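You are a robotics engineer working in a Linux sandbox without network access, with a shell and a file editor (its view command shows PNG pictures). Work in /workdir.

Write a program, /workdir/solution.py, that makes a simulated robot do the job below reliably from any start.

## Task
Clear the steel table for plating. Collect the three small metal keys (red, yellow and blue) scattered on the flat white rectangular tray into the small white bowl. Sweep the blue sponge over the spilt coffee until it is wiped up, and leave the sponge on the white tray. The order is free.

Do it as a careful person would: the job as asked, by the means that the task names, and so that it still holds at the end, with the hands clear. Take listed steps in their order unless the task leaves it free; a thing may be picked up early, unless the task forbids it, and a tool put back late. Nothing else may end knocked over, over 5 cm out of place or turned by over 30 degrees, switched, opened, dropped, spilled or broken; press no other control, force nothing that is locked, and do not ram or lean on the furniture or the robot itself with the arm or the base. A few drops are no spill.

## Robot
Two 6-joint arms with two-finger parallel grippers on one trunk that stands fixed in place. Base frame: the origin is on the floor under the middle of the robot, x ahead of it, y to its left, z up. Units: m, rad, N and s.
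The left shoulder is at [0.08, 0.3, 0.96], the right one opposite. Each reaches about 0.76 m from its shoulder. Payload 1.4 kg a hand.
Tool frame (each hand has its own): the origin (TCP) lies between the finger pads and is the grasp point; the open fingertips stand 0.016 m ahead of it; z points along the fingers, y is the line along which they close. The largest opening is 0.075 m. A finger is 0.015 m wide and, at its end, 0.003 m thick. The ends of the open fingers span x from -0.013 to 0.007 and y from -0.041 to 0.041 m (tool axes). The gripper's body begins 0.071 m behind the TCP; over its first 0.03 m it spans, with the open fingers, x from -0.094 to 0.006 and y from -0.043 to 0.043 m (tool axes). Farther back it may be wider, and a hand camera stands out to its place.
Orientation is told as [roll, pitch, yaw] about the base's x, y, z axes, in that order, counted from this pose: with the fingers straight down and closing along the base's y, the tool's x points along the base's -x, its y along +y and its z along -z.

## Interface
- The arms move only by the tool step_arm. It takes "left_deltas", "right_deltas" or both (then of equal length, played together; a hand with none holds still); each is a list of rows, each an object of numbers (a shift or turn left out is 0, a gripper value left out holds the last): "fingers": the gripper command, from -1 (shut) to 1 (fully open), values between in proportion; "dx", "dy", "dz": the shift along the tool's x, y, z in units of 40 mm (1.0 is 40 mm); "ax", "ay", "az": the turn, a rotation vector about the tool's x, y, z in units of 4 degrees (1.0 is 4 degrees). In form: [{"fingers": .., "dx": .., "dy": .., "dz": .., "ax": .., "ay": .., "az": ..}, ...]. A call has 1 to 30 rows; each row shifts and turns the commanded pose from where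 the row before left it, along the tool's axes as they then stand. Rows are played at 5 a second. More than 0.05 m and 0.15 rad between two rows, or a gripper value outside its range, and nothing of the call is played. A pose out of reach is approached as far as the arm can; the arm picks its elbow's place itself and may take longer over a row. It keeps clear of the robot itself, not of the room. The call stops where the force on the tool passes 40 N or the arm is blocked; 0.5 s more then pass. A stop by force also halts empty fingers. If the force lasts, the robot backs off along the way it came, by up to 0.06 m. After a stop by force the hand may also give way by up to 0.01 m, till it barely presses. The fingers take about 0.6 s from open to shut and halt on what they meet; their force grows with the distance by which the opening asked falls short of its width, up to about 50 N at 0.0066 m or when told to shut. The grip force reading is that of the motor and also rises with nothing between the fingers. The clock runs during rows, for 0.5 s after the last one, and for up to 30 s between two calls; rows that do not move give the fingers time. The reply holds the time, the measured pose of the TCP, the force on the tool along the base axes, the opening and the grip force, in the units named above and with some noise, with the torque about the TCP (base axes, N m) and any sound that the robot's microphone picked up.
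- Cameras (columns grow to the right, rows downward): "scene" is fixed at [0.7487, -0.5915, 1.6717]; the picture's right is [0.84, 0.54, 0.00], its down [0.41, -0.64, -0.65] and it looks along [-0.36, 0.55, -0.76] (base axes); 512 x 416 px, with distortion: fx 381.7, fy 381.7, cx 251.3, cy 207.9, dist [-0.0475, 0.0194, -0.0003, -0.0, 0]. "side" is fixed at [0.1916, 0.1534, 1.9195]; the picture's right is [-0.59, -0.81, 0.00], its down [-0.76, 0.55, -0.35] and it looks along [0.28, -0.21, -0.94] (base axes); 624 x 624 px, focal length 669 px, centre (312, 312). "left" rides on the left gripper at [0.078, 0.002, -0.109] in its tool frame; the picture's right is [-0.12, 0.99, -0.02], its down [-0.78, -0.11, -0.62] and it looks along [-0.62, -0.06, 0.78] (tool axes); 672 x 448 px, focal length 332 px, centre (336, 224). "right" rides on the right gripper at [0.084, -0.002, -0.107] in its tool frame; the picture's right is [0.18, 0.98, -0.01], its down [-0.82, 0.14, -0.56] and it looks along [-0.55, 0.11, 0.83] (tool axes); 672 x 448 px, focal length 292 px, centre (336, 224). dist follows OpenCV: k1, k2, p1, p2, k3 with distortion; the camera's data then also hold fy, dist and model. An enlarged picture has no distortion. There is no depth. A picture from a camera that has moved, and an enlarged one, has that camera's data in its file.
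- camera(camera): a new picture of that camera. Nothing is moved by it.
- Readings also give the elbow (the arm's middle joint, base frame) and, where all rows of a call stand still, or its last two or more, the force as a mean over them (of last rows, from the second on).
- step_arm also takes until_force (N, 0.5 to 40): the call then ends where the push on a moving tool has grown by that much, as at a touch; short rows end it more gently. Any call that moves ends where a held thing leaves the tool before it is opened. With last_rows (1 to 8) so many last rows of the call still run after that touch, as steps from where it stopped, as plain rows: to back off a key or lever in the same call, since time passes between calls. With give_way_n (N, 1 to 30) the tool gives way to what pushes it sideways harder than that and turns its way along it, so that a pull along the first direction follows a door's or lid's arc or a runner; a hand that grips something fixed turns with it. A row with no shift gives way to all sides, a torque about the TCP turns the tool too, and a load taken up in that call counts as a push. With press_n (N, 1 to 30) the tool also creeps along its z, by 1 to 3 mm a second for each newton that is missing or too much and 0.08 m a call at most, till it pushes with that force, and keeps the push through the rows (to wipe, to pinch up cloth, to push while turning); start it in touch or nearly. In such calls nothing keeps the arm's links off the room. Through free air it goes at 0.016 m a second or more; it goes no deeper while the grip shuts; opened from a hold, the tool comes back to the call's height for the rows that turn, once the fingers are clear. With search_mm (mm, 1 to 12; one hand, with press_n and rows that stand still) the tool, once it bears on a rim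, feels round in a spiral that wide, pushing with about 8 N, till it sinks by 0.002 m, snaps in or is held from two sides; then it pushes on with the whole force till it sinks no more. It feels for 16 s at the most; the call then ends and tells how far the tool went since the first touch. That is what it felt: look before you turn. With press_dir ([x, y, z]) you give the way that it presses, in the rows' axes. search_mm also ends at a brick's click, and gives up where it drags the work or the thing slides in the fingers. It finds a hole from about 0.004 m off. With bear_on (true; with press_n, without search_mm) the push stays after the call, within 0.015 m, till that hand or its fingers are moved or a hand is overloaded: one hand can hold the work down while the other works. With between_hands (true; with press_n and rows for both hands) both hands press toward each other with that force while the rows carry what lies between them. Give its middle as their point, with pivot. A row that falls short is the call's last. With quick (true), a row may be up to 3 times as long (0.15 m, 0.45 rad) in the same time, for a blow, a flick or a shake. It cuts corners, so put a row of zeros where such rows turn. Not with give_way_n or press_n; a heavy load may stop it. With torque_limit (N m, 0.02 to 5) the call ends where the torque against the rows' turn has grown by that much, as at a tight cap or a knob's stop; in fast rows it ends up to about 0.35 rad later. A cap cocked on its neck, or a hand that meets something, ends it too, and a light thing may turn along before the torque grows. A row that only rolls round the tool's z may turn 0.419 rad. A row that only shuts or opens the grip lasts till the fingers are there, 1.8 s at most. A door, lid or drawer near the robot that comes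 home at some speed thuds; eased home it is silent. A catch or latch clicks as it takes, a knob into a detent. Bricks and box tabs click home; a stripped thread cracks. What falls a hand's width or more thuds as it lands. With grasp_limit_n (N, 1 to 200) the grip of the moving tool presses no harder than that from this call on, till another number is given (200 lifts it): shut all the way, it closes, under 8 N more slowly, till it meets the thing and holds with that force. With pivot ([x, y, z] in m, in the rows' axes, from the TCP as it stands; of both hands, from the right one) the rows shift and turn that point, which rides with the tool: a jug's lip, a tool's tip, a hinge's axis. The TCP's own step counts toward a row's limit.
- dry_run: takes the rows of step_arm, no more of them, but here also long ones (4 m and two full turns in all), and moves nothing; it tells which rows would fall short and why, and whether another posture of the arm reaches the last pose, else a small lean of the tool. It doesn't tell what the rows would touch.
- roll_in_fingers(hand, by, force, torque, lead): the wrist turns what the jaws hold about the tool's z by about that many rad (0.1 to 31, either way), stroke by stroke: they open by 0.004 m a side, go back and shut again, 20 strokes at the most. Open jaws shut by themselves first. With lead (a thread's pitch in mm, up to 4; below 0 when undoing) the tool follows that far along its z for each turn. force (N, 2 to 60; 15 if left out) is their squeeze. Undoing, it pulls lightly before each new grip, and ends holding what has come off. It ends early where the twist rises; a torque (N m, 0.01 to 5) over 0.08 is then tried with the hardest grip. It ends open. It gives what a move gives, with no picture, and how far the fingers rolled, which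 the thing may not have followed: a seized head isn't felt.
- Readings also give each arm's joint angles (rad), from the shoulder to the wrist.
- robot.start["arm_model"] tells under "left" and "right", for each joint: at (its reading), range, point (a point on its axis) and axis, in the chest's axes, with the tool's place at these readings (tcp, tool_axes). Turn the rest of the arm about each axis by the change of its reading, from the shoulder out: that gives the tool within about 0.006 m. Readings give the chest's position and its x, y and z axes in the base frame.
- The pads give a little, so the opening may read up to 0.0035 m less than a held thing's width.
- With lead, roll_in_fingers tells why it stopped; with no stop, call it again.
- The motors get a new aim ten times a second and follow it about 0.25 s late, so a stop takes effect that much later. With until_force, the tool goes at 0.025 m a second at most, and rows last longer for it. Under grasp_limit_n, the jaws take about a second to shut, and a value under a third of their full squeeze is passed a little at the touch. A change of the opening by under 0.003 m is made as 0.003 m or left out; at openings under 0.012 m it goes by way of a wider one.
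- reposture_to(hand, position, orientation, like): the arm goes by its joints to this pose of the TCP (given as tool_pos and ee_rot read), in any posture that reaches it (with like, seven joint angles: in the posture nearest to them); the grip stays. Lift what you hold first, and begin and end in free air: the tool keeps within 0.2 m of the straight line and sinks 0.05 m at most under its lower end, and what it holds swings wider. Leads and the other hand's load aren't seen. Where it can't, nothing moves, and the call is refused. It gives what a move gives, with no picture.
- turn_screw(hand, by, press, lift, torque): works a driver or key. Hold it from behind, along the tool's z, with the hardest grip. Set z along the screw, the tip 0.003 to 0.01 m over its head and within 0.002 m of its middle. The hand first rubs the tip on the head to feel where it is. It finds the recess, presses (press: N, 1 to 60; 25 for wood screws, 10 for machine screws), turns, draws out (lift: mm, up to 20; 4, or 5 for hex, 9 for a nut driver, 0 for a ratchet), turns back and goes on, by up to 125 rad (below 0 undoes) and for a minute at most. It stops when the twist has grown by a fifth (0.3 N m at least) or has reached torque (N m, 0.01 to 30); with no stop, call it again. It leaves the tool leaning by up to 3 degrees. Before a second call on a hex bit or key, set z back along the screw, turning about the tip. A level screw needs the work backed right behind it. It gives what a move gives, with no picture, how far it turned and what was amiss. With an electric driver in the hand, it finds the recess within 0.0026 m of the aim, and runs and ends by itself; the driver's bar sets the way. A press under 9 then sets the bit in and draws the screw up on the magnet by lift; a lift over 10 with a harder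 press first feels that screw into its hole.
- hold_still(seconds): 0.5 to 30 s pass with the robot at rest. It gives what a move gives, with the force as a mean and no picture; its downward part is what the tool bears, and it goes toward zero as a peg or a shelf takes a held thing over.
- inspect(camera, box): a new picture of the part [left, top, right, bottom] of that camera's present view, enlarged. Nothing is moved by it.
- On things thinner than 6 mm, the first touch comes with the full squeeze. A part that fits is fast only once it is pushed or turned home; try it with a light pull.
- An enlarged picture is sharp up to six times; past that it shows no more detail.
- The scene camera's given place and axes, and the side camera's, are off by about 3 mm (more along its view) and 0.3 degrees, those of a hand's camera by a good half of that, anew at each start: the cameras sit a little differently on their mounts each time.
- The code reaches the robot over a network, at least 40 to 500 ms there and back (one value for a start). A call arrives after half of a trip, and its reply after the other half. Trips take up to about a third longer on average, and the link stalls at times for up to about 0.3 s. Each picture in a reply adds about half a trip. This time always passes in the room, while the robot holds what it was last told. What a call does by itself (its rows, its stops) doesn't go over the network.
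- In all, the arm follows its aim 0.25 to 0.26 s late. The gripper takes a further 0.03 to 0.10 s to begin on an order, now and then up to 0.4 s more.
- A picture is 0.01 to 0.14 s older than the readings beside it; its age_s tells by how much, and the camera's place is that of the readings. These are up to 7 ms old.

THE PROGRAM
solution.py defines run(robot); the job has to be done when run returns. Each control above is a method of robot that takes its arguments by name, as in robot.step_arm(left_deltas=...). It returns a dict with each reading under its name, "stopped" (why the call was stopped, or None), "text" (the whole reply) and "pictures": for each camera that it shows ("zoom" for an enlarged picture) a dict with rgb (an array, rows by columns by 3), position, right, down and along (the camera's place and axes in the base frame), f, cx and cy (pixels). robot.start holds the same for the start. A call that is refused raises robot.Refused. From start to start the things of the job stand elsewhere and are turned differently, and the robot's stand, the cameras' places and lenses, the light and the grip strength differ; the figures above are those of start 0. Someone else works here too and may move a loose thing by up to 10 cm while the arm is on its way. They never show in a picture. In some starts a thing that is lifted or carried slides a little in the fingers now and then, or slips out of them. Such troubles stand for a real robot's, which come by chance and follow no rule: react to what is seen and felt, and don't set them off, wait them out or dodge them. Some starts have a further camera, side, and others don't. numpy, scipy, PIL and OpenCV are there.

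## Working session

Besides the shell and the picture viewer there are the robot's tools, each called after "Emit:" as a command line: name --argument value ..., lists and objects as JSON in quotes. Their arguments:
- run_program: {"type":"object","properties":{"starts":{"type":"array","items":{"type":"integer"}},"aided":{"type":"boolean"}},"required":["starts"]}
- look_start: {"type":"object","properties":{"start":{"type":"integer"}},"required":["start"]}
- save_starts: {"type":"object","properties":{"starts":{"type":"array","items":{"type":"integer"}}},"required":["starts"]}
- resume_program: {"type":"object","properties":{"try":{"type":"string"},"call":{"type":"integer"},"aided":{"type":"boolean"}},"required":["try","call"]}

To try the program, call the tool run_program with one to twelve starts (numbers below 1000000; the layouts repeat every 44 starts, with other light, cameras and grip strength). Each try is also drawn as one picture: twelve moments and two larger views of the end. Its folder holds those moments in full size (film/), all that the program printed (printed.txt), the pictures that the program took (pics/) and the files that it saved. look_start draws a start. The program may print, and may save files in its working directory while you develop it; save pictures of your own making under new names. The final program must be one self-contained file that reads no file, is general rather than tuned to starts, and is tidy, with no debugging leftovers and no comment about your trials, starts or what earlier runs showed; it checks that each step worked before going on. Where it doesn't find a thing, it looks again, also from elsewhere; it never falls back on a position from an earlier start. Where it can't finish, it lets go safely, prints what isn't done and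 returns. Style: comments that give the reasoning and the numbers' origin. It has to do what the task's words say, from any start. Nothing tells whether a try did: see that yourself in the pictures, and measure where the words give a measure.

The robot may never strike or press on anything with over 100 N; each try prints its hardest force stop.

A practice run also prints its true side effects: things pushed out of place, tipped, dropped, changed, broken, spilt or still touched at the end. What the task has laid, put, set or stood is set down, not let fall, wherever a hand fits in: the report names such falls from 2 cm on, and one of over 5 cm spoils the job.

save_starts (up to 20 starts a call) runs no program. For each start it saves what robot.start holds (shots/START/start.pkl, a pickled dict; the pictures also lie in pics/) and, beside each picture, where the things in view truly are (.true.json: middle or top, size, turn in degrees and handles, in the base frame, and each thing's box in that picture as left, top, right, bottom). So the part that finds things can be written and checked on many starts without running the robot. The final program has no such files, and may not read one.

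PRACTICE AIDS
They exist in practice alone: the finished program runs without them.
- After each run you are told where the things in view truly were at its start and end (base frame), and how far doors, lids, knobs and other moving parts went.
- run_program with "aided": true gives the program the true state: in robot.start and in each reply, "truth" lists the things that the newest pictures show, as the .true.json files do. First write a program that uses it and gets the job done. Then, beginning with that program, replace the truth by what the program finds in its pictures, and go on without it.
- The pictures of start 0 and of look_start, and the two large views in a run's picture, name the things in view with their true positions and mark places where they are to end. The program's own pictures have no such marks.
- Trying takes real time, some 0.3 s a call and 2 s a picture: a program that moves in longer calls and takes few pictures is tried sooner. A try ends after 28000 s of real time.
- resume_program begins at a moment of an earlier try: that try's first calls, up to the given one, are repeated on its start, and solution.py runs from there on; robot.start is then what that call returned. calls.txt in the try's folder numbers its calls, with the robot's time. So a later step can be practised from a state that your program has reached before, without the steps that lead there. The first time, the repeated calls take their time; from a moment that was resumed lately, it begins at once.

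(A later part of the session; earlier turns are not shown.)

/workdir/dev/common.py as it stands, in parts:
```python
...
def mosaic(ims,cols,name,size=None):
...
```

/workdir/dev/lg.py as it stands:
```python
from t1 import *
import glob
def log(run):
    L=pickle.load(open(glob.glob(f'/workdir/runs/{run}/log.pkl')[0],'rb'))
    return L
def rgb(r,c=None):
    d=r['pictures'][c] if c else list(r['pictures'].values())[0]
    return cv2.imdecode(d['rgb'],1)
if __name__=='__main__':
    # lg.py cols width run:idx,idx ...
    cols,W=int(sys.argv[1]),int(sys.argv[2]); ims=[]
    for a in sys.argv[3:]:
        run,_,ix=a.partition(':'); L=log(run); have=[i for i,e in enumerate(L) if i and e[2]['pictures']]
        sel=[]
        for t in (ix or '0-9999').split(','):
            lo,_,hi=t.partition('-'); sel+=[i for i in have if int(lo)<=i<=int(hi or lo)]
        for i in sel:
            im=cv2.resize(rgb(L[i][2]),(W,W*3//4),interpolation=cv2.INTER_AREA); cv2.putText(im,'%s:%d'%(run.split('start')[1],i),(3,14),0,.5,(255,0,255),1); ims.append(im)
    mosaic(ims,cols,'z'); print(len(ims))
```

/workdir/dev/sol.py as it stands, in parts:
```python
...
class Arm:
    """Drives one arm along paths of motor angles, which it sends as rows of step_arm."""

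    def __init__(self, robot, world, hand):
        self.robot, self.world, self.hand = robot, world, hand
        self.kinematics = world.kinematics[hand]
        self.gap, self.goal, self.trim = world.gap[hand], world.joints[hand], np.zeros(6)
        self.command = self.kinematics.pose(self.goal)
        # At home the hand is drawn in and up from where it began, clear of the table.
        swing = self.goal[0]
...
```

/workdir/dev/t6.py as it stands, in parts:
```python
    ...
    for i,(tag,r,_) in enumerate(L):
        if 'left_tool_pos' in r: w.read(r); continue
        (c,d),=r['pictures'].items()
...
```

View /workdir/view/z.png

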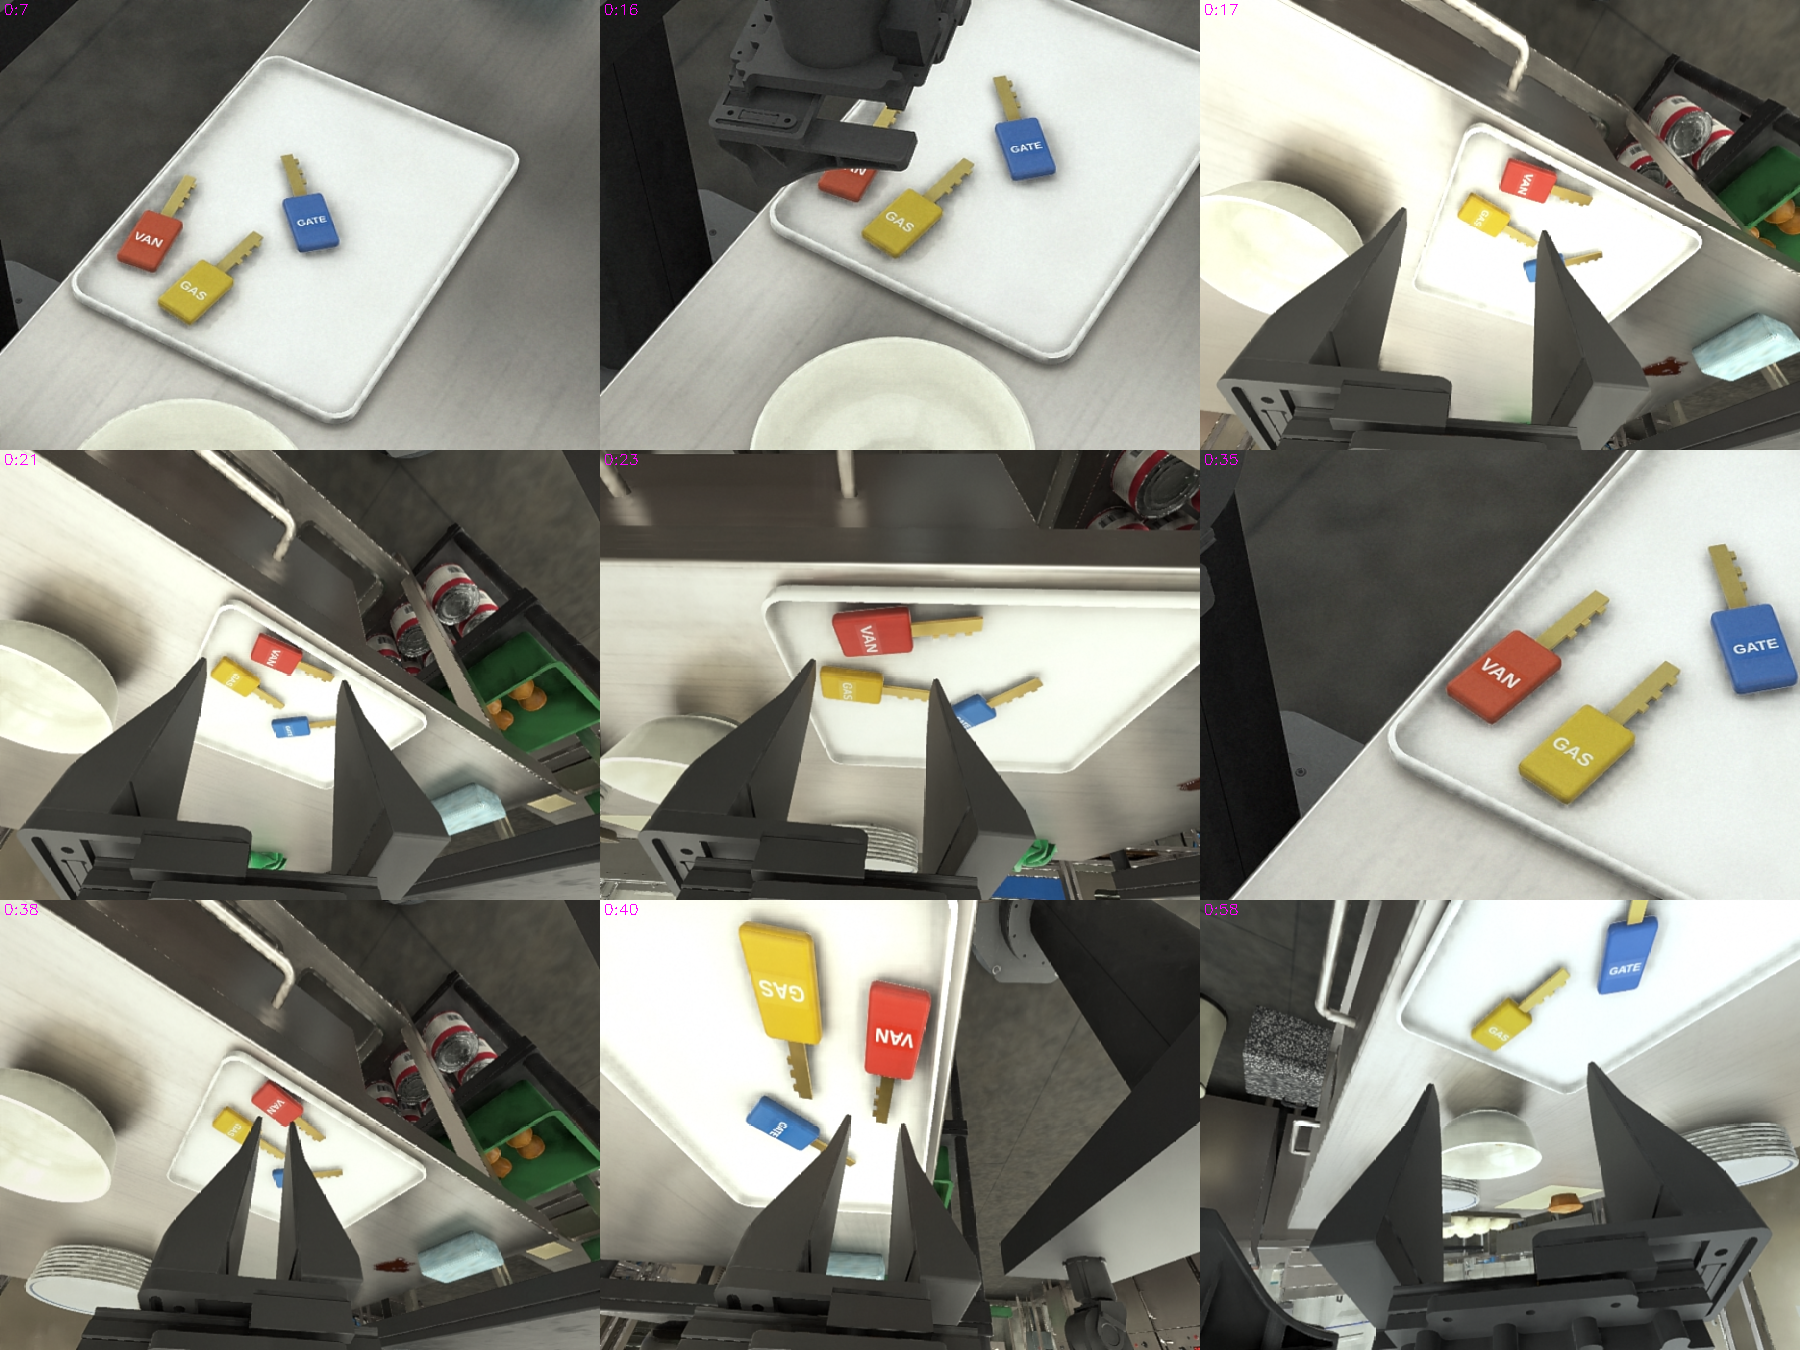

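```bash
cd /workdir; for s in 6 18; do echo == $s; grep -v "find .* \(1.00\|0.9.\) \[ *-\?[0-3]\.. *-\?[0-3]\.. *-\?[0-3]\..\]" runs/008_start$s/trace.txt | tail -n +14 | cut -c1-110; done
```

```text
== 6
9    put bowl [668.3 -57.2 890.4] 
10 hunt bowl True
11    put sponge [437.0 456.0 886.6] 
12 hunt sponge True
17    find right red key 0.94 [ 4.7 15.3 21.5]
17    find right blue key 0.72 [-0.4  1.4  0.1]
19    find right red key 0.87 [-1.4  0.2  1.8]
19    find right yellow key 0.88 [0.6 0.1 0.0]
20   settled r r 0.640 tilt 45 lag [ 0.5 -0.3  2.3] low 24.2 gap 59.2 F 0
20 approach right red key cost 6.9 ('red key', 17) 0.059
22   ease r r 0.651 tilt 48 lag [ 9.9  6.7 16.4] low 5.4 gap 59.2 F 0
23   set_gap r r 0.652 tilt 49 lag [ 0.6 -0.4  0.3] low 4.2 gap 44.2 F 53
24 put_in_bowl cpu 16
26    find right bowl -- 
27    find scene bowl 0.66 [-87.6 -34.4   0.1]
28    find side bowl -- 
30    find right bowl 0.91 [-86.4 -33.3   0.4]
30    put bowl [577.5 -87.9 886.4] MOVED 93
36   settled r r 0.553 tilt 30 lag [-0.6  1.1 -2.6] low 21.4 gap 43.9 F 52
36   ease r r 0.553 tilt 30 lag [-0.6  1.1 -2.6] low 21.4 gap 43.9 F 52
37   set_gap r r 0.553 tilt 30 lag [-0.2 -0.8 -0.7] low 20.7 gap 55.8 F 0
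37    put red key [ 582.6 -106.7  911.7] 
39   in_bowl red key right True
42    put blue key [587.2 221.4 889.9] MOVED 4
43    find left blue key 1.00 [  5.8 -10.2  -0.5]
43    find left yellow key 0.77 [ 3.9  2.8 -0.2]
43    find left tray 0.99 [-3.4  4.4  4.2]
45    find left yellow key 0.63 [ 4.2 -2.4 -0.0]
47   settled l r 0.527 tilt 35 lag [-0.8 -0.1 -2.7] low 19.6 gap 42.2 F 0
47 approach left blue key cost 0.7 ('blue key', 0) 0.042
49   ease l r 0.532 tilt 37 lag [ 4.5 -2.1 16.1] low 6.7 gap 42.2 F 1
50   set_gap l r 0.531 tilt 37 lag [-1.0 -0.3  0.1] low 4.5 gap 26.9 F 53
51 put_in_bowl cpu 21
56   settled l r 0.625 tilt 45 lag [-1.0  0.5 -4.3] low 25.9 gap 26.9 F 53
56   ease l r 0.625 tilt 45 lag [-1.0  0.5 -4.3] low 25.9 gap 26.9 F 53
57   set_gap l r 0.624 tilt 44 lag [ 0.2  1.0 -0.3] low 25.6 gap 38.8 F 0
57    put blue key [562.9 -80.4 915.3] 
59   in_bowl blue key left True
61    find scene yellow key 0.98 [ 8.9  3.9 -0.3]
61    put yellow key [649.9  83.3 890.6] MOVED 10
62    find left tray 0.95 [11.6  2.7  0.2]
62    put tray [643.3 170.2 886.5] MOVED 12
64    find left tray 0.74 [-0.6 -0.2  0.3]
66   settled l r 0.618 tilt 42 lag [-1.0  0.1 -2.4] low 19.8 gap 66.0 F 0
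66 approach left yellow key cost 2.7 ('yellow key', 10) 0.066
67   ease l r 0.623 tilt 44 lag [ 4.0 -1.6 10.0] low 6.5 gap 66.0 F 0
68   set_gap l r 0.623 tilt 44 lag [-0.7  0.4 -0.1] low 3.9 gap 51.3 F 52
69 put_in_bowl cpu 23
74   settled l r 0.652 tilt 50 lag [-0.0 -0.4 -0.2] low 36.1 gap 51.3 F 53
74   ease l r 0.652 tilt 50 lag [-0.0 -0.4 -0.2] low 36.1 gap 51.3 F 53
75   set_gap l r 0.652 tilt 50 lag [-0.1 -0.1 -2.2] low 34.0 gap 63.2 F 0
75    put yellow key [ 575.5 -111.1  922.6] 
77   in_bowl yellow key left True
81    find left sponge 0.99 [ 4.3 -1.0  0.0]
83 coffee [554.7 438.4 886.5] 73.36
89   settled l r 0.404 tilt 30 lag [-0.7  0.3  0.8] low 44.3 gap 75.1 F 0
89 approach left sponge cost 0.4 None 0.075
91   settled l r 0.404 tilt 30 lag [-0.7 -0.2 -2.0] low 7.7 gap 75.1 F 0
92   set_gap l r 0.406 tilt 30 lag [ 0.8 -0.0 -2.0] low -1.6 gap 40.5 F 10
92 scrub cpu 25
102 coffee_left 0.0
102 set_on_tray cpu 25
104    find left tray -- 
107   ease l r 0.569 tilt 30 lag [ 0.4 -1.7  7.4] low 2.8 gap 40.5 F 11
108   set_gap l r 0.569 tilt 30 lag [ 0.1 -0.3 -3.0] low -0.2 gap 75.1 F 0
108    put sponge [623.1 214.7 887.3] 
112 clear_hands cpu 26
112 PRINT Done.
== 18
9    put bowl [ 560.0 -295.7  889.4] 
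10 hunt bowl True
11    put sponge [479.0 321.0 885.6] 
12    find scene sponge 0.78 [  2.0 -16.7  -0.2]
12 hunt sponge True
17    find right blue key 1.00 [-1.5  5.7  3.9]
21   settled r r 0.468 tilt 17 lag [-0.2 -1.1  0.3] low 22.4 gap 45.8 F 0
21 approach right blue key cost 0.9 ('blue key', 4) 0.046
22   ease r r 0.469 tilt 18 lag [ 0.4 -0.7  8.7] low 4.5 gap 46.2 F 0
23   set_gap r r 0.469 tilt 18 lag [ 0.4 -0.6  0.5] low 4.5 gap 26.9 F 55
24 put_in_bowl cpu 12
29   settled r r 0.477 tilt 15 lag [ 0.8 -0.1  0.2] low 23.1 gap 26.9 F 55
29   ease r r 0.477 tilt 15 lag [ 0.8 -0.1  0.2] low 23.1 gap 26.9 F 55
30   set_gap r r 0.477 tilt 15 lag [-0.1  0.1 -1.6] low 21.5 gap 39.2 F 0
30    put blue key [ 540.5 -293.1  909.5] 
32   in_bowl blue key right True
37    find right yellow key -- 
38   settled r r 0.445 tilt 15 lag [-0.1 -0.2  2.9] low 24.7 gap 42.3 F 0
38 approach right red key cost 1.0 ('red key', 0) 0.042
39   ease r r 0.446 tilt 15 lag [ 1.3 -0.5  7.9] low 3.5 gap 42.3 F 0
40   set_gap r r 0.445 tilt 15 lag [-1.3  0.1 -0.1] low 3.5 gap 26.9 F 55
41 put_in_bowl cpu 14
46   settled r r 0.475 tilt 15 lag [-0.9  0.2 -2.4] low 27.4 gap 26.9 F 55
46   ease r r 0.475 tilt 15 lag [-0.9  0.2 -2.4] low 27.4 gap 26.9 F 55
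47   set_gap r r 0.475 tilt 15 lag [ 0.1  0.3 -1.9] low 25.5 gap 39.2 F 0
47    put red key [ 539.6 -291.7  912.5] 
49   in_bowl red key right True
51    put yellow key [414.4 -86.0 890.7] MOVED 3
54    find right tray 0.80 [ 3.0  2.1 -0.1]
55   settled r r 0.408 tilt 22 lag [-0.9 -0.4 -0.6] low 21.3 gap 36.0 F 0
55 approach right yellow key cost 3.0 ('yellow key', 2) 0.036000000000000004
56   ease r r 0.411 tilt 23 lag [1.6 0.3 9.0] low 4.8 gap 36.4 F 1
57   set_gap r r 0.410 tilt 23 lag [-0.9  0.2  0.2] low 2.8 gap 26.9 F 53
58 put_in_bowl cpu 17
63   settled r r 0.466 tilt 25 lag [-0.1 -0.4  1.5] low 37.0 gap 26.9 F 54
63   ease r r 0.466 tilt 25 lag [-0.1 -0.4  1.5] low 37.0 gap 26.9 F 54
64   set_gap r r 0.465 tilt 25 lag [-1.2  0.6 -1.9] low 35.1 gap 39.2 F 0
64    put yellow key [ 541.2 -291.4  920.2] 
66   in_bowl yellow key right True
67    find scene sponge 0.84 [-0.0 -0.1  0.2]
70    find scene sponge 0.83 [-0.1  0.1  0.2]
71    find left sponge 0.87 [-9.9 -6.1 -5.4]
73 coffee [603.0 286.6 884.3] 75.24
75    find scene sponge 0.83 [-0.0  0.3  0.1]
76    find left sponge 0.87 [0.4 0.6 0.0]
79   settled l r 0.423 tilt 33 lag [-0.4  1.2  4.9] low 49.7 gap 74.9 F 0
79 approach left sponge cost 0.4 None 0.075
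81   settled l r 0.422 tilt 32 lag [-0.9  0.6 -2.0] low 8.8 gap 74.9 F 0
86   set_gap l r 0.426 tilt 33 lag [ 2.5  0.3 -0.9] low 1.2 gap 39.9 F 11
86 scrub cpu 18
96 coffee_left 0.0
96 set_on_tray cpu 18
98    find left tray -- 
99    find scene tray 1.00 [6.1 4.8 0.7]
99    put tray [491.3 -26.8 884.5] MOVED 8
101   ease l r 0.544 tilt 34 lag [ 2.1 -4.4 12.0] low 6.8 gap 40.3 F 11
102   set_gap l r 0.544 tilt 34 lag [-0.3  0.2 -0.5] low 6.3 gap 74.9 F 0
102    put sponge [493.3 -31.2 892.2] 
106    find scene sponge 1.00 [-5.8 -6.3 -0.7]
106 clear_hands cpu 20
106 PRINT Done.
```

```bash
cd /workdir; cat > dev/tr.sh <<'E'
#!/bin/bash
for s in "$@"; do echo == $s; grep -v "find .* \(1.00\|0.[89].\) \[ *-\?[0-4]\.. *-\?[0-4]\.. *-\?[0-4]\..\]" /workdir/runs/$s/trace.txt | awk '$1>14' | cut -c1-110; done
E
chmod +x dev/tr.sh; dev/tr.sh 008_start9 008_start21 | grep -v "ease\|set_gap.*F [0-9]$"
```

```text
== 008_start9
19    find right tray 0.69 [-0.1  0.7  0.1]
20   settled r r 0.502 tilt 20 lag [-0.7  1.1  2.3] low 24.2 gap 41.9 F 0
20 approach right yellow key cost 0.7 ('yellow key', 0) 0.042
22   set_gap r r 0.502 tilt 20 lag [-0.8  0.3  0.4] low 4.5 gap 26.6 F 58
23 put_in_bowl cpu 13
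28   settled r r 0.482 tilt 20 lag [ 0.3 -0.2 -0.8] low 22.2 gap 26.6 F 58
29    put yellow key [ 547.4 -282.8  912.4] 
31   in_bowl yellow key right True
38   settled r r 0.529 tilt 30 lag [-1.0 -0.1 -2.4] low 19.6 gap 45.5 F 0
38 approach right blue key cost 1.2 ('blue key', 3) 0.046
40   set_gap r r 0.530 tilt 31 lag [-0.7  1.1  0.6] low 4.4 gap 26.8 F 56
41 put_in_bowl cpu 14
45   settled r r 0.446 tilt 24 lag [ 0.9  1.5 -2.6] low 25.4 gap 26.6 F 56
46    put blue key [ 511.0 -283.4  918.6] 
48   in_bowl blue key right True
55   settled r r 0.589 tilt 38 lag [-0.4 -0.3  0.5] low 22.7 gap 45.5 F 0
55 approach right red key cost 1.4 ('red key', 4) 0.046
57   set_gap r r 0.596 tilt 40 lag [ 1.8 -0.9  0.2] low 3.9 gap 26.8 F 57
58 put_in_bowl cpu 16
62   settled r r 0.485 tilt 34 lag [-0.9 -0.4  0.2] low 33.9 gap 26.6 F 56
63    put red key [ 546.6 -282.9  923.7] 
65   in_bowl red key right True
70    find left sponge 0.86 [ 4.0 -5.9  0.0]
72 coffee [723.7 287.9 888.5] 65.36
80   settled l r 0.542 tilt 45 lag [-0.6  0.1  0.5] low 42.4 gap 75.1 F 0
80 approach left sponge cost 1.1 None 0.075
82   settled l r 0.542 tilt 45 lag [-0.9 -0.3 -3.0] low 4.9 gap 75.1 F 0
85   set_gap l r 0.545 tilt 46 lag [2.7 0.5 0.4] low 0.1 gap 40.0 F 11
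85 scrub cpu 17
95 coffee_left 0.0
95 set_on_tray cpu 18
97    find left tray -- 
98    find scene tray 1.00 [8.4 3.8 0.5]
98    put tray [579.0 -46.8 888.8] MOVED 9
100    find left tray -- 
104    put sponge [582.4 -51.0 894.3] 
108 clear_hands cpu 20
108 PRINT Done.
== 008_start21
17    find right yellow key 0.94 [ 4.4 23.7 32.7]
17    find right blue key 0.67 [ 0.9  1.6 -0.0]
19    find right red key 0.76 [ 0.8 -0.3  0.1]
19    find right blue key -- 
22   settled r r 0.585 tilt 35 lag [ 0.1 -0.4 -1.4] low 20.6 gap 65.0 F 0
22 approach right yellow key cost 3.1 ('yellow key', 12) 0.065
25   set_gap r r 0.588 tilt 37 lag [ 1.2  0.6 -0.4] low 3.4 gap 49.9 F 57
26 put_in_bowl cpu 19
31   settled r r 0.604 tilt 40 lag [-0.1  0.0 -3.3] low 28.7 gap 44.1 F 57
32    put yellow key [ 649.9 -126.0  911.4] 
34   in_bowl yellow key right True
41   settled r r 0.625 tilt 43 lag [0.3 0.4 4.2] low 26.2 gap 59.4 F 0
41 approach right red key cost 3.0 ('red key', 7) 0.059
43   set_gap r r 0.627 tilt 44 lag [0.4 0.4 1.0] low 5.1 gap 26.7 F 58
44 put_in_bowl cpu 22
48   settled r r 0.588 tilt 34 lag [-0.6 -0.2 -3.5] low 22.7 gap 26.7 F 58
49    put red key [ 624.4 -119.5  912.8] 
51   in_bowl red key right True
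54    put blue key [564.9 182.0 885.4] MOVED 5
55    find left blue key 0.99 [-11.8 -11.0   3.3]
55    put tray [568.7 163.4 883.5] MOVED 5
57    find left blue key 1.00 [ 1.3 -5.5 -0.2]
59   settled l r 0.517 tilt 35 lag [ 0.0  0.2 -3.6] low 19.1 gap 46.1 F 0
59 approach left blue key cost 1.2 ('blue key', 4) 0.046
61   set_gap l r 0.518 tilt 35 lag [-1.0 -0.3  0.3] low 3.9 gap 26.7 F 57
62 set_on_tray cpu 23
64    find left tray 0.67 [-2.8 -4.9  1.0]
67    put blue key [529.1  76.4 884.7] 
69    find left blue key 1.00 [-2.3 -6.4 -2.4]
76   settled r r 0.586 tilt 32 lag [-0.3  0.8 -0.0] low 22.7 gap 60.3 F 0
76 approach right blue key cost 4.3 ('blue key', 9) 0.06
78   set_gap r r 0.587 tilt 33 lag [-0.3  0.4  0.4] low 2.3 gap 51.3 F 58
79 put_in_bowl cpu 26
84   settled r r 0.614 tilt 40 lag [ 0.9 -0.1  0.7] low 34.4 gap 51.3 F 58
85    put blue key [ 659.1 -126.4  924.2] 
87   in_bowl blue key right True
92    find left sponge 1.00 [ 3.7 -5.2 -2.4]
94 coffee [521.3 437.5 883.1] 67.6
100   settled l r 0.371 tilt 25 lag [ 0.5 -1.4  3.7] low 46.7 gap 74.8 F 0
100 approach left sponge cost 0.4 None 0.075
102   settled l r 0.371 tilt 25 lag [ 0.0 -0.8 -0.9] low 8.2 gap 74.8 F 0
106   set_gap l r 0.373 tilt 26 lag [1.8 0.1 0.4] low -0.4 gap 39.7 F 10
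106 scrub cpu 27
119 coffee_left 0.0
119 set_on_tray cpu 28
121    find left tray -- 
125    put sponge [573.9 167.8 884.4] 
127    find left sponge 1.00 [-1.9 -7.3  2.3]
129 clear_hands cpu 30
129 PRINT Done.
```

```bash
cd /workdir; dev/tr.sh 008_start26 | head -50
```

```text
== 008_start26
18    find right blue key 1.00 [5.6 5.9 4.4]
22   settled r r 0.630 tilt 45 lag [-0.3  0.7 -1.7] low 20.3 gap 42.2 F 0
22 approach right blue key cost 1.5 ('blue key', 1) 0.042
23   ease r r 0.636 tilt 47 lag [5.1 1.4 9.5] low 5.6 gap 42.2 F 0
24   set_gap r r 0.635 tilt 47 lag [-0.8  1.0 -0.3] low 3.7 gap 26.6 F 59
25 put_in_bowl cpu 12
27    find right bowl 0.99 [ 5.9 -1.3  0.8]
30   settled r r 0.707 tilt 64 lag [-0.8  1.4 -6.6] low 9.0 gap 26.6 F 59
30   ease r r 0.707 tilt 64 lag [-0.8  1.4 -6.6] low 9.0 gap 26.6 F 59
31   set_gap r r 0.707 tilt 64 lag [0.3 0.5 0.2] low 8.9 gap 38.8 F 0
31    put blue key [ 785.4 -273.0  924.0] 
33   in_bowl blue key right False
34   in_bowl blue key scene True
41   settled r r 0.651 tilt 46 lag [-0.1 -0.5 -4.9] low 17.4 gap 51.7 F 0
41 approach right yellow key cost 2.8 ('yellow key', 5) 0.052
42   ease r r 0.657 tilt 47 lag [4.9 2.8 8.9] low 5.4 gap 51.7 F 0
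43   set_gap r r 0.658 tilt 47 lag [0.5 0.1 0.6] low 4.6 gap 26.6 F 59
44 put_in_bowl cpu 15
46    find right bowl 0.63 [-2.4 -0.9 -0.1]
49   settled r r 0.719 tilt 65 lag [-0.3  0.6 -3.2] low 7.0 gap 26.6 F 58
49   ease r r 0.719 tilt 65 lag [-0.3  0.6 -3.2] low 7.0 gap 26.6 F 58
50   set_gap r r 0.719 tilt 65 lag [-0.1 -0.0 -1.0] low 6.3 gap 38.8 F 0
50    put yellow key [ 786.5 -275.6  918.6] 
52   in_bowl yellow key right False
53   in_bowl yellow key scene True
57    find left red key 1.00 [ 9.2  5.9 -5.7]
61   settled l r 0.635 tilt 45 lag [-0.1 -1.0  0.0] low 22.2 gap 42.2 F 0
61 approach left red key cost 2.4 ('red key', 2) 0.042
62   ease l r 0.643 tilt 47 lag [ 6.4 -4.0  7.0] low 3.6 gap 42.2 F 0
63   set_gap l r 0.643 tilt 47 lag [-0.0 -0.4  0.4] low 4.1 gap 26.6 F 59
64 set_on_tray cpu 17
66    find left tray 0.81 [12.4 -8.3 -0.1]
68   ease l r 0.652 tilt 49 lag [ 1.7 -1.4  9.9] low 5.8 gap 26.6 F 59
69   set_gap l r 0.654 tilt 49 lag [ 1.7 -1.0 -0.3] low 5.6 gap 38.4 F 0
69    put red key [622.0 -58.8 884.4] 
77    find right red key 0.74 [73.8 43.3  0.1]
77    put red key [702.1 -16.8 881.4] MOVED 86
77 PRINT Trying again: the right hand has no free pose for the red key.
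77 clear_hands cpu 20
81 PRINT Trying again: the left hand has no free pose for the red key.
81 clear_hands cpu 20
85 PRINT Trying again: the left hand has no free pose for the red key.
85 clear_hands cpu 21
89 PRINT Trying again: the left hand has no free pose for the red key.
89 clear_hands cpu 21
93 PRINT Trying again: the left hand has no free pose for the red key.
93 clear_hands cpu 21
97 PRINT Trying again: the left hand has no free pose for the red key.
97 clear_hands cpu 22
```

```bash
cd /workdir/dev; python lg.py 4 480 008_start26:71-81 008_start6:100-102 008_start21:117-119
```

```text
11
```

View /workdir/view/z.png

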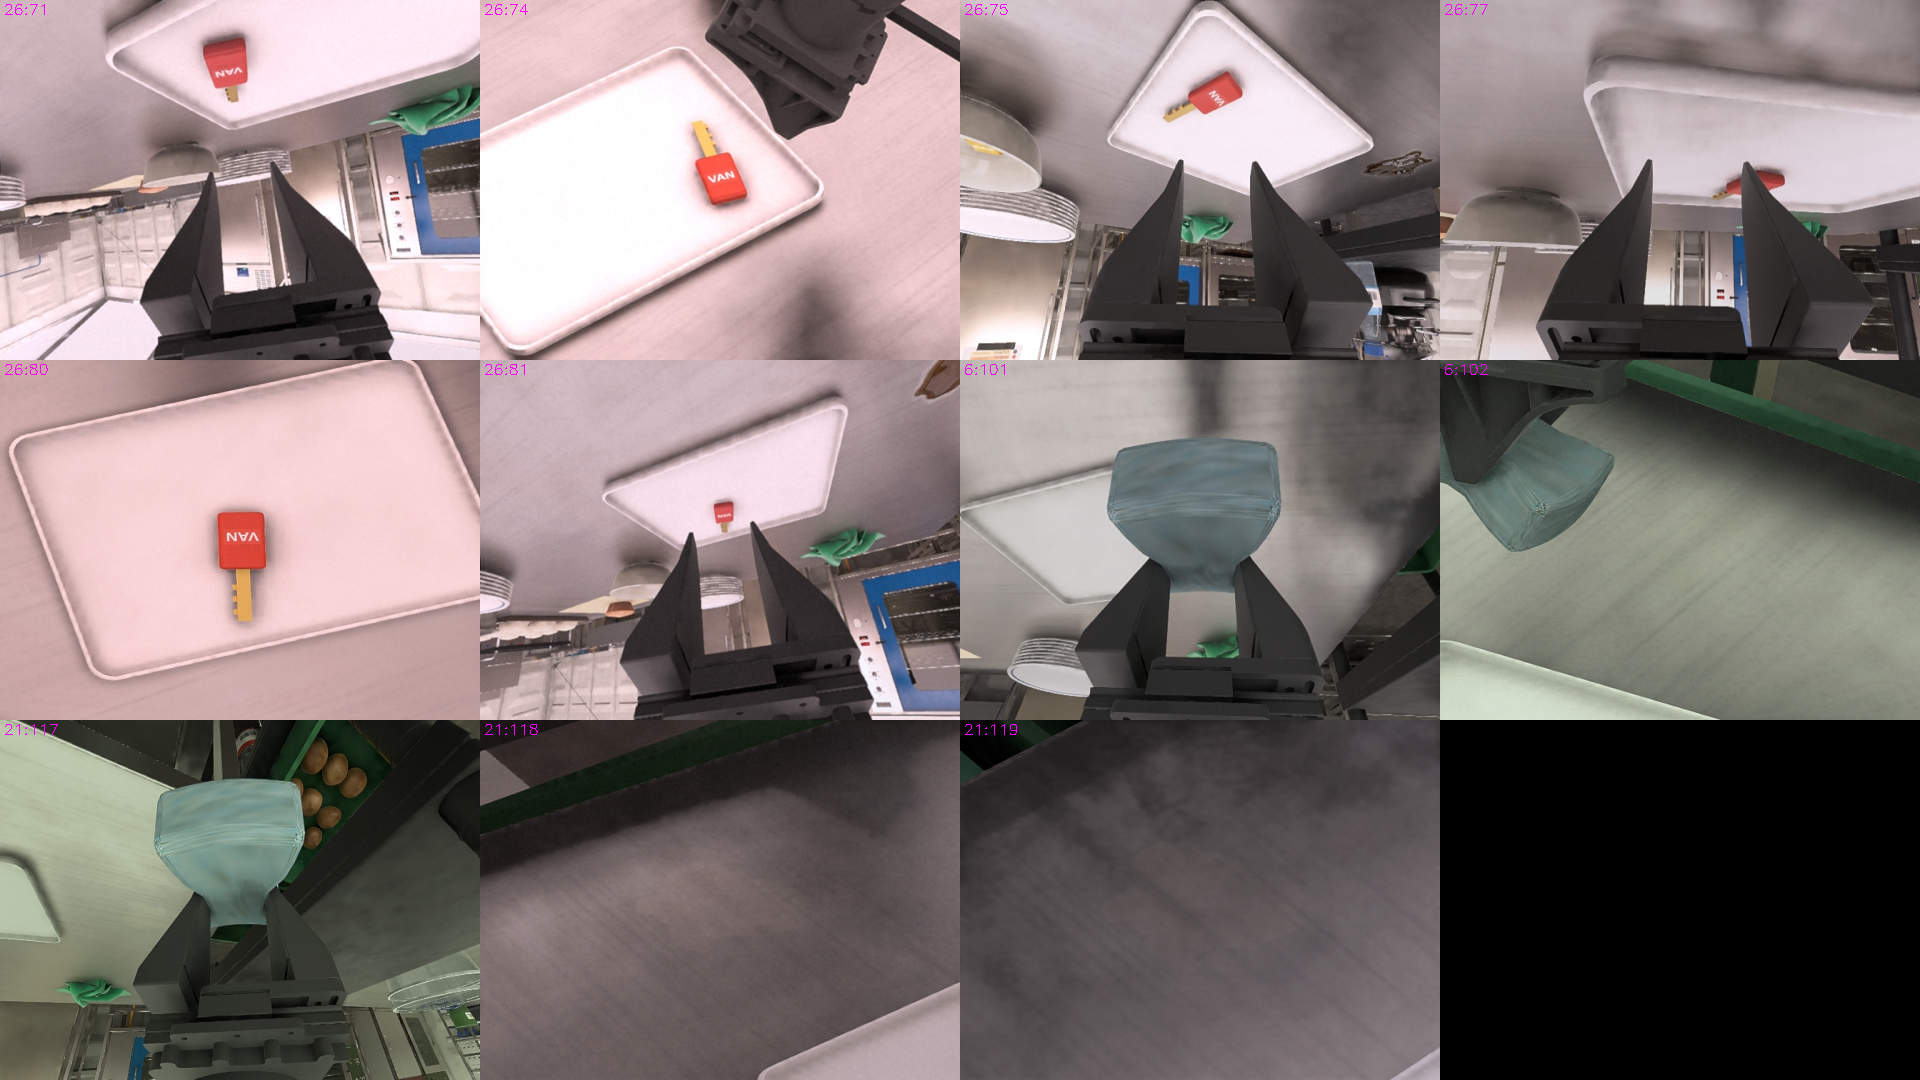

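```bash
cd /workdir/dev; cat > t8.py <<'E'
from lg import *
ims=[]
for a in sys.argv[1:]:
    run,_,ix=a.partition(':'); L=log(run)
    for i in ix.split(','):
        im=rgb(L[int(i)][2]).astype(np.float32); im=cv2.GaussianBlur(im,(0,0),4)
        b=(im[...,0]-im[...,2])/(im[...,0]+im[...,2]+30); b-=np.median(b)
        o=cv2.applyColorMap(np.clip(128+b/0.05*128,0,255).astype(np.uint8),cv2.COLORMAP_JET)[...,::-1]
        o=cv2.resize(o,(400,320)); cv2.putText(o,a.split('start')[1].split(':')[0]+':'+i,(3,14),0,.5,(0,0,0),1); ims.append(o)
mosaic(ims,4,'z')
E
grep -h "coffee_left" ../runs/008_*/trace.txt; python t8.py 008_start21:118,119,13,14 008_start6:102 008_start18:95,96 008_start9:94,95 008_start0:134,135
```

```text
135 coffee_left 0.0
96 coffee_left 0.0
119 coffee_left 0.0
154 coffee_left 0.0
102 coffee_left 0.0
95 coffee_left 0.0
```

View /workdir/view/z.png

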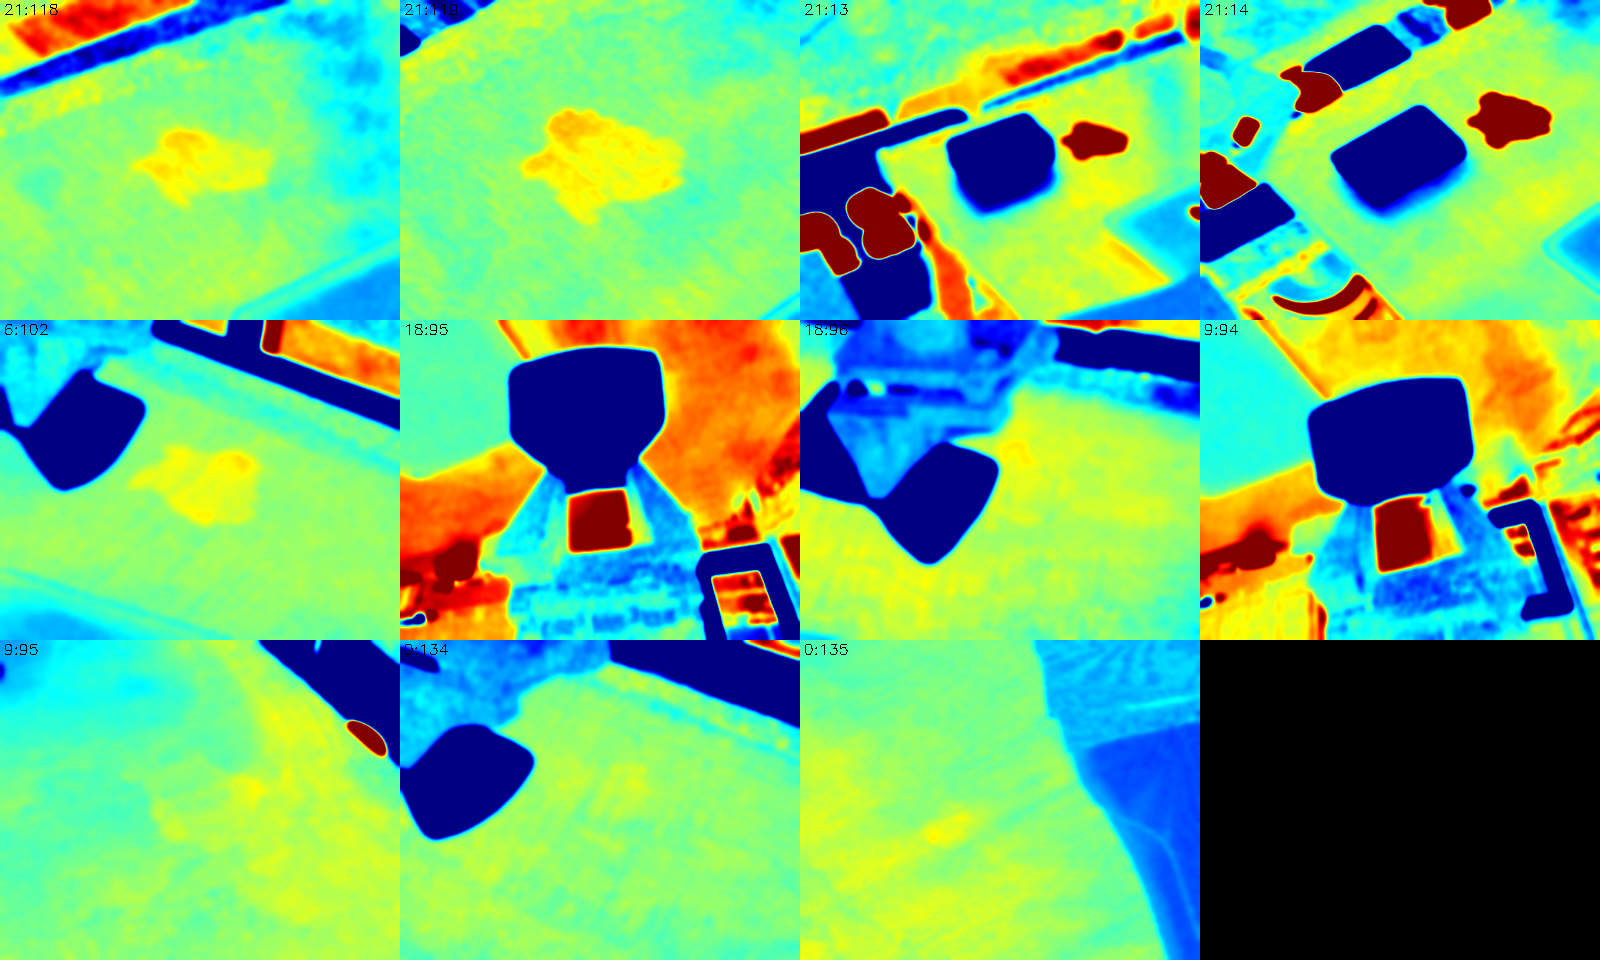

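```bash
cd /workdir/dev; cat > t9.py <<'E'
from lg import *
L=log('008_start0')
for i in range(25,30):
    r=L[i][2]; print(i,r['time_s'],r['right_tool_pos'],r['right_finger_gap'],r['right_finger_force'],r['text'][-150:].replace('\n',' ') if i==28 else '')
print([k for k in L[28][2] if 'right' not in k and 'left' not in k])
print({t['name'] for e in L for t in e[2].get('truth',[])})
for run,rng in (('008_start21',range(106,115)),('008_start6',range(92,101)),('008_start18',range(86,95)),('008_start9',range(85,94)),('008_start0',range(124,133))):
    L=log(run); print(run, 'end time',[e[2].get('time_s') for e in L if 'time_s' in e[2]][-1])
    for i in rng:
        r=L[i][2]
        if L[i][0]=='step_arm': print('  ',i,len(L[i][1]['left_deltas']),r['time_s'],r['left_tool_pos'],r['left_ft_force'],r['left_finger_gap'],r['left_finger_force'],(r['stopped'] or '')[:50])
E
python t9.py; cat ../runs/008_start0/printed.txt | head -5; tail -5 ../runs/008_start0/calls.txt
```

```text
25 40.7 [0.4084, -0.1271, 0.9068] 0.065 0.1 
26 43.5 [0.4091, -0.1272, 0.9074] 0.0446 50.1 
27 45.0 [0.4063, -0.1284, 0.9211] 0.0445 48.7 
28 47.2 [0.4216, -0.1328, 0.9863] 0.0 36.4 , 0.0, 0.0], [0.0, 1.0, 0.0], [0.0, 0.0, 1.0]] stopped in row 4 (right hand): the held thing left the tool; the commanded pose is now the measured one
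29 48.7 [0.4215, -0.1327, 0.9863] 0.015 0.0 
['stopped', 'text', 'time_s', 'chest position', 'chest axes', 'truth', 'pictures']
{'blue sponge', 'green cloth', 'water bottle', 'soup bowl', 'flat white tray', 'lid', 'plating table left drawer', 'onion', 'van key', 'gate key', 'gas key', 'dinner plate'}
008_start21 end time 251.4
   106 2 190.4 [0.406, 0.4326, 0.9136] [-1.8, -0.9, 0.9] 0.0397 9.7 
   107 12 193.6 [0.5252, 0.4298, 0.9331] [0.4, 1.2, 2.6] 0.0397 8.6 
   108 4 195.1 [0.5262, 0.4299, 0.9119] [2.3, 1.8, 4.4] 0.04 9.7 
   109 30 201.8 [0.5506, 0.4461, 0.9129] [-8.5, -4.2, 0.3] 0.0397 9.9 
   110 30 208.6 [0.5347, 0.4653, 0.9115] [8.5, 2.1, 4.1] 0.04 9.5 
   111 30 215.3 [0.5116, 0.4578, 0.9109] [8.3, 3.4, 4.8] 0.04 10.0 
   112 10 218.1 [0.5526, 0.4322, 0.9127] [-0.8, -1.0, 2.4] 0.0397 9.4 
   113 10 220.8 [0.5477, 0.4351, 0.9942] [1.8, -0.7, 0.2] 0.0397 9.5 
   114 9 223.3 [0.4792, 0.3044, 1.0037] [7.1, 1.8, 2.5] 0.0397 8.9 
008_start6 end time 191.6
   92 5 142.1 [0.4382, 0.4533, 0.9117] [-1.1, -0.7, 2.0] 0.0405 10.1 
   93 12 145.1 [0.5551, 0.4412, 0.933] [5.2, 0.9, 2.3] 0.0405 10.1 
   94 4 146.5 [0.5584, 0.4423, 0.9128] [3.5, 1.2, 4.4] 0.0405 10.6 
   95 30 153.1 [0.5831, 0.4609, 0.914] [1.4, -0.8, 2.3] 0.0405 10.0 
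   96 30 159.8 [0.5657, 0.4771, 0.9124] [9.5, 1.5, 4.0] 0.0405 10.2 
   97 30 166.3 [0.5419, 0.4687, 0.9128] [8.8, 3.1, 2.7] 0.0405 9.8 
   98 10 168.9 [0.5869, 0.443, 0.9129] [-6.5, -2.7, 0.7] 0.0405 9.8 
   99 11 171.9 [0.5807, 0.4451, 0.9972] [-11.0, -3.2, -5.2] 0.0405 9.2 
   100 9 174.3 [0.5136, 0.3099, 1.0023] [-0.3, -0.8, -1.4] 0.0405 9.5 
008_start18 end time 217.5
   86 1 160.9 [0.4793, 0.2993, 0.9042] [3.1, 0.5, 1.6] 0.0399 10.7 
   87 12 164.2 [0.5956, 0.2809, 0.9209] [0.7, -0.3, 2.3] 0.0399 10.1 
   88 4 165.8 [0.5997, 0.2806, 0.9038] [2.8, -0.3, 4.5] 0.0399 10.5 
   89 30 172.7 [0.6276, 0.2707, 0.904] [-12.7, -1.4, 0.1] 0.0399 10.2 
   90 30 179.6 [0.6175, 0.2455, 0.9037] [-13.5, 1.0, 0.4] 0.0399 10.4 
   91 30 186.4 [0.5975, 0.2449, 0.9037] [-8.0, 1.5, 1.4] 0.0399 10.9 
   92 21 191.5 [0.6269, 0.2714, 0.9045] [-6.2, -0.1, 1.0] 0.0399 10.4 
   93 10 194.4 [0.6226, 0.2781, 0.9743] [7.5, -0.4, 0.9] 0.0399 9.6 
   94 9 197.1 [0.5168, 0.1625, 0.9962] [-1.0, 0.9, -1.1] 0.0399 10.2 
008_start9 end time 178.4
   85 3 123.1 [0.6091, 0.3139, 0.9131] [-0.3, -0.3, 0.7] 0.04 10.8 
   86 15 126.7 [0.7063, 0.288, 0.9276] [-7.2, 0.6, -1.8] 0.04 10.4 
   87 4 128.1 [0.7096, 0.2876, 0.9134] [-10.0, 0.7, -0.1] 0.04 10.2 
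   88 30 134.7 [0.7124, 0.2593, 0.9112] [4.6, -1.4, 3.2] 0.04 10.6 
   89 30 141.3 [0.7108, 0.2517, 0.9126] [-15.2, 1.7, -0.9] 0.04 10.7 
   90 30 147.9 [0.7068, 0.2592, 0.9128] [-10.9, 2.5, -0.6] 0.04 11.2 
   91 22 152.9 [0.7154, 0.2735, 0.9112] [1.4, -2.4, 1.1] 0.04 11.9 
   92 9 155.3 [0.7057, 0.2836, 0.984] [0.3, -1.0, -1.1] 0.04 10.5 
   93 12 158.3 [0.5966, 0.1492, 0.9896] [8.6, -2.5, 1.2] 0.04 10.5 
008_start0 end time 358.7
   124 3 302.6 [0.4882, 0.2721, 0.9072] [-0.1, -0.5, 1.2] 0.0338 14.2 
   125 12 305.7 [0.6045, 0.2556, 0.9298] [2.0, -0.3, 1.7] 0.041 9.7 
   126 4 307.3 [0.6069, 0.2555, 0.9093] [-0.6, 0.3, 2.7] 0.041 9.7 
   127 30 314.1 [0.6352, 0.2467, 0.9101] [1.6, -1.5, 1.9] 0.041 9.2 
   128 30 320.8 [0.6225, 0.2178, 0.9088] [-14.9, 1.5, -1.2] 0.041 9.6 
   129 30 327.6 [0.602, 0.2167, 0.9085] [-9.2, 3.2, -0.1] 0.041 9.4 
   130 21 332.5 [0.6336, 0.2469, 0.9098] [-7.4, 0.1, 0.0] 0.041 9.3 
   131 10 335.2 [0.629, 0.2501, 0.991] [6.7, -1.1, 1.8] 0.041 9.9 
   132 9 337.8 [0.5178, 0.1391, 0.993] [5.8, -1.8, 1.7] 0.041 9.5 
Trying again: the right hand has no free pose for the yellow key.
Trying again: the right arm stopped in row 4 (right hand): the held thing left the tool; the commanded pose is now the measured one.
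Trying again: the left hand has no free pose for the yellow key.
Trying again: the left hand has no free pose for the yellow key.
Trying again: the left hand has no free pose for the yellow key.
141 350.6 s step_arm
142 352.7 s step_arm
143 352.9 s camera
144 358.7 s step_arm
145 359.0 s inspect
```

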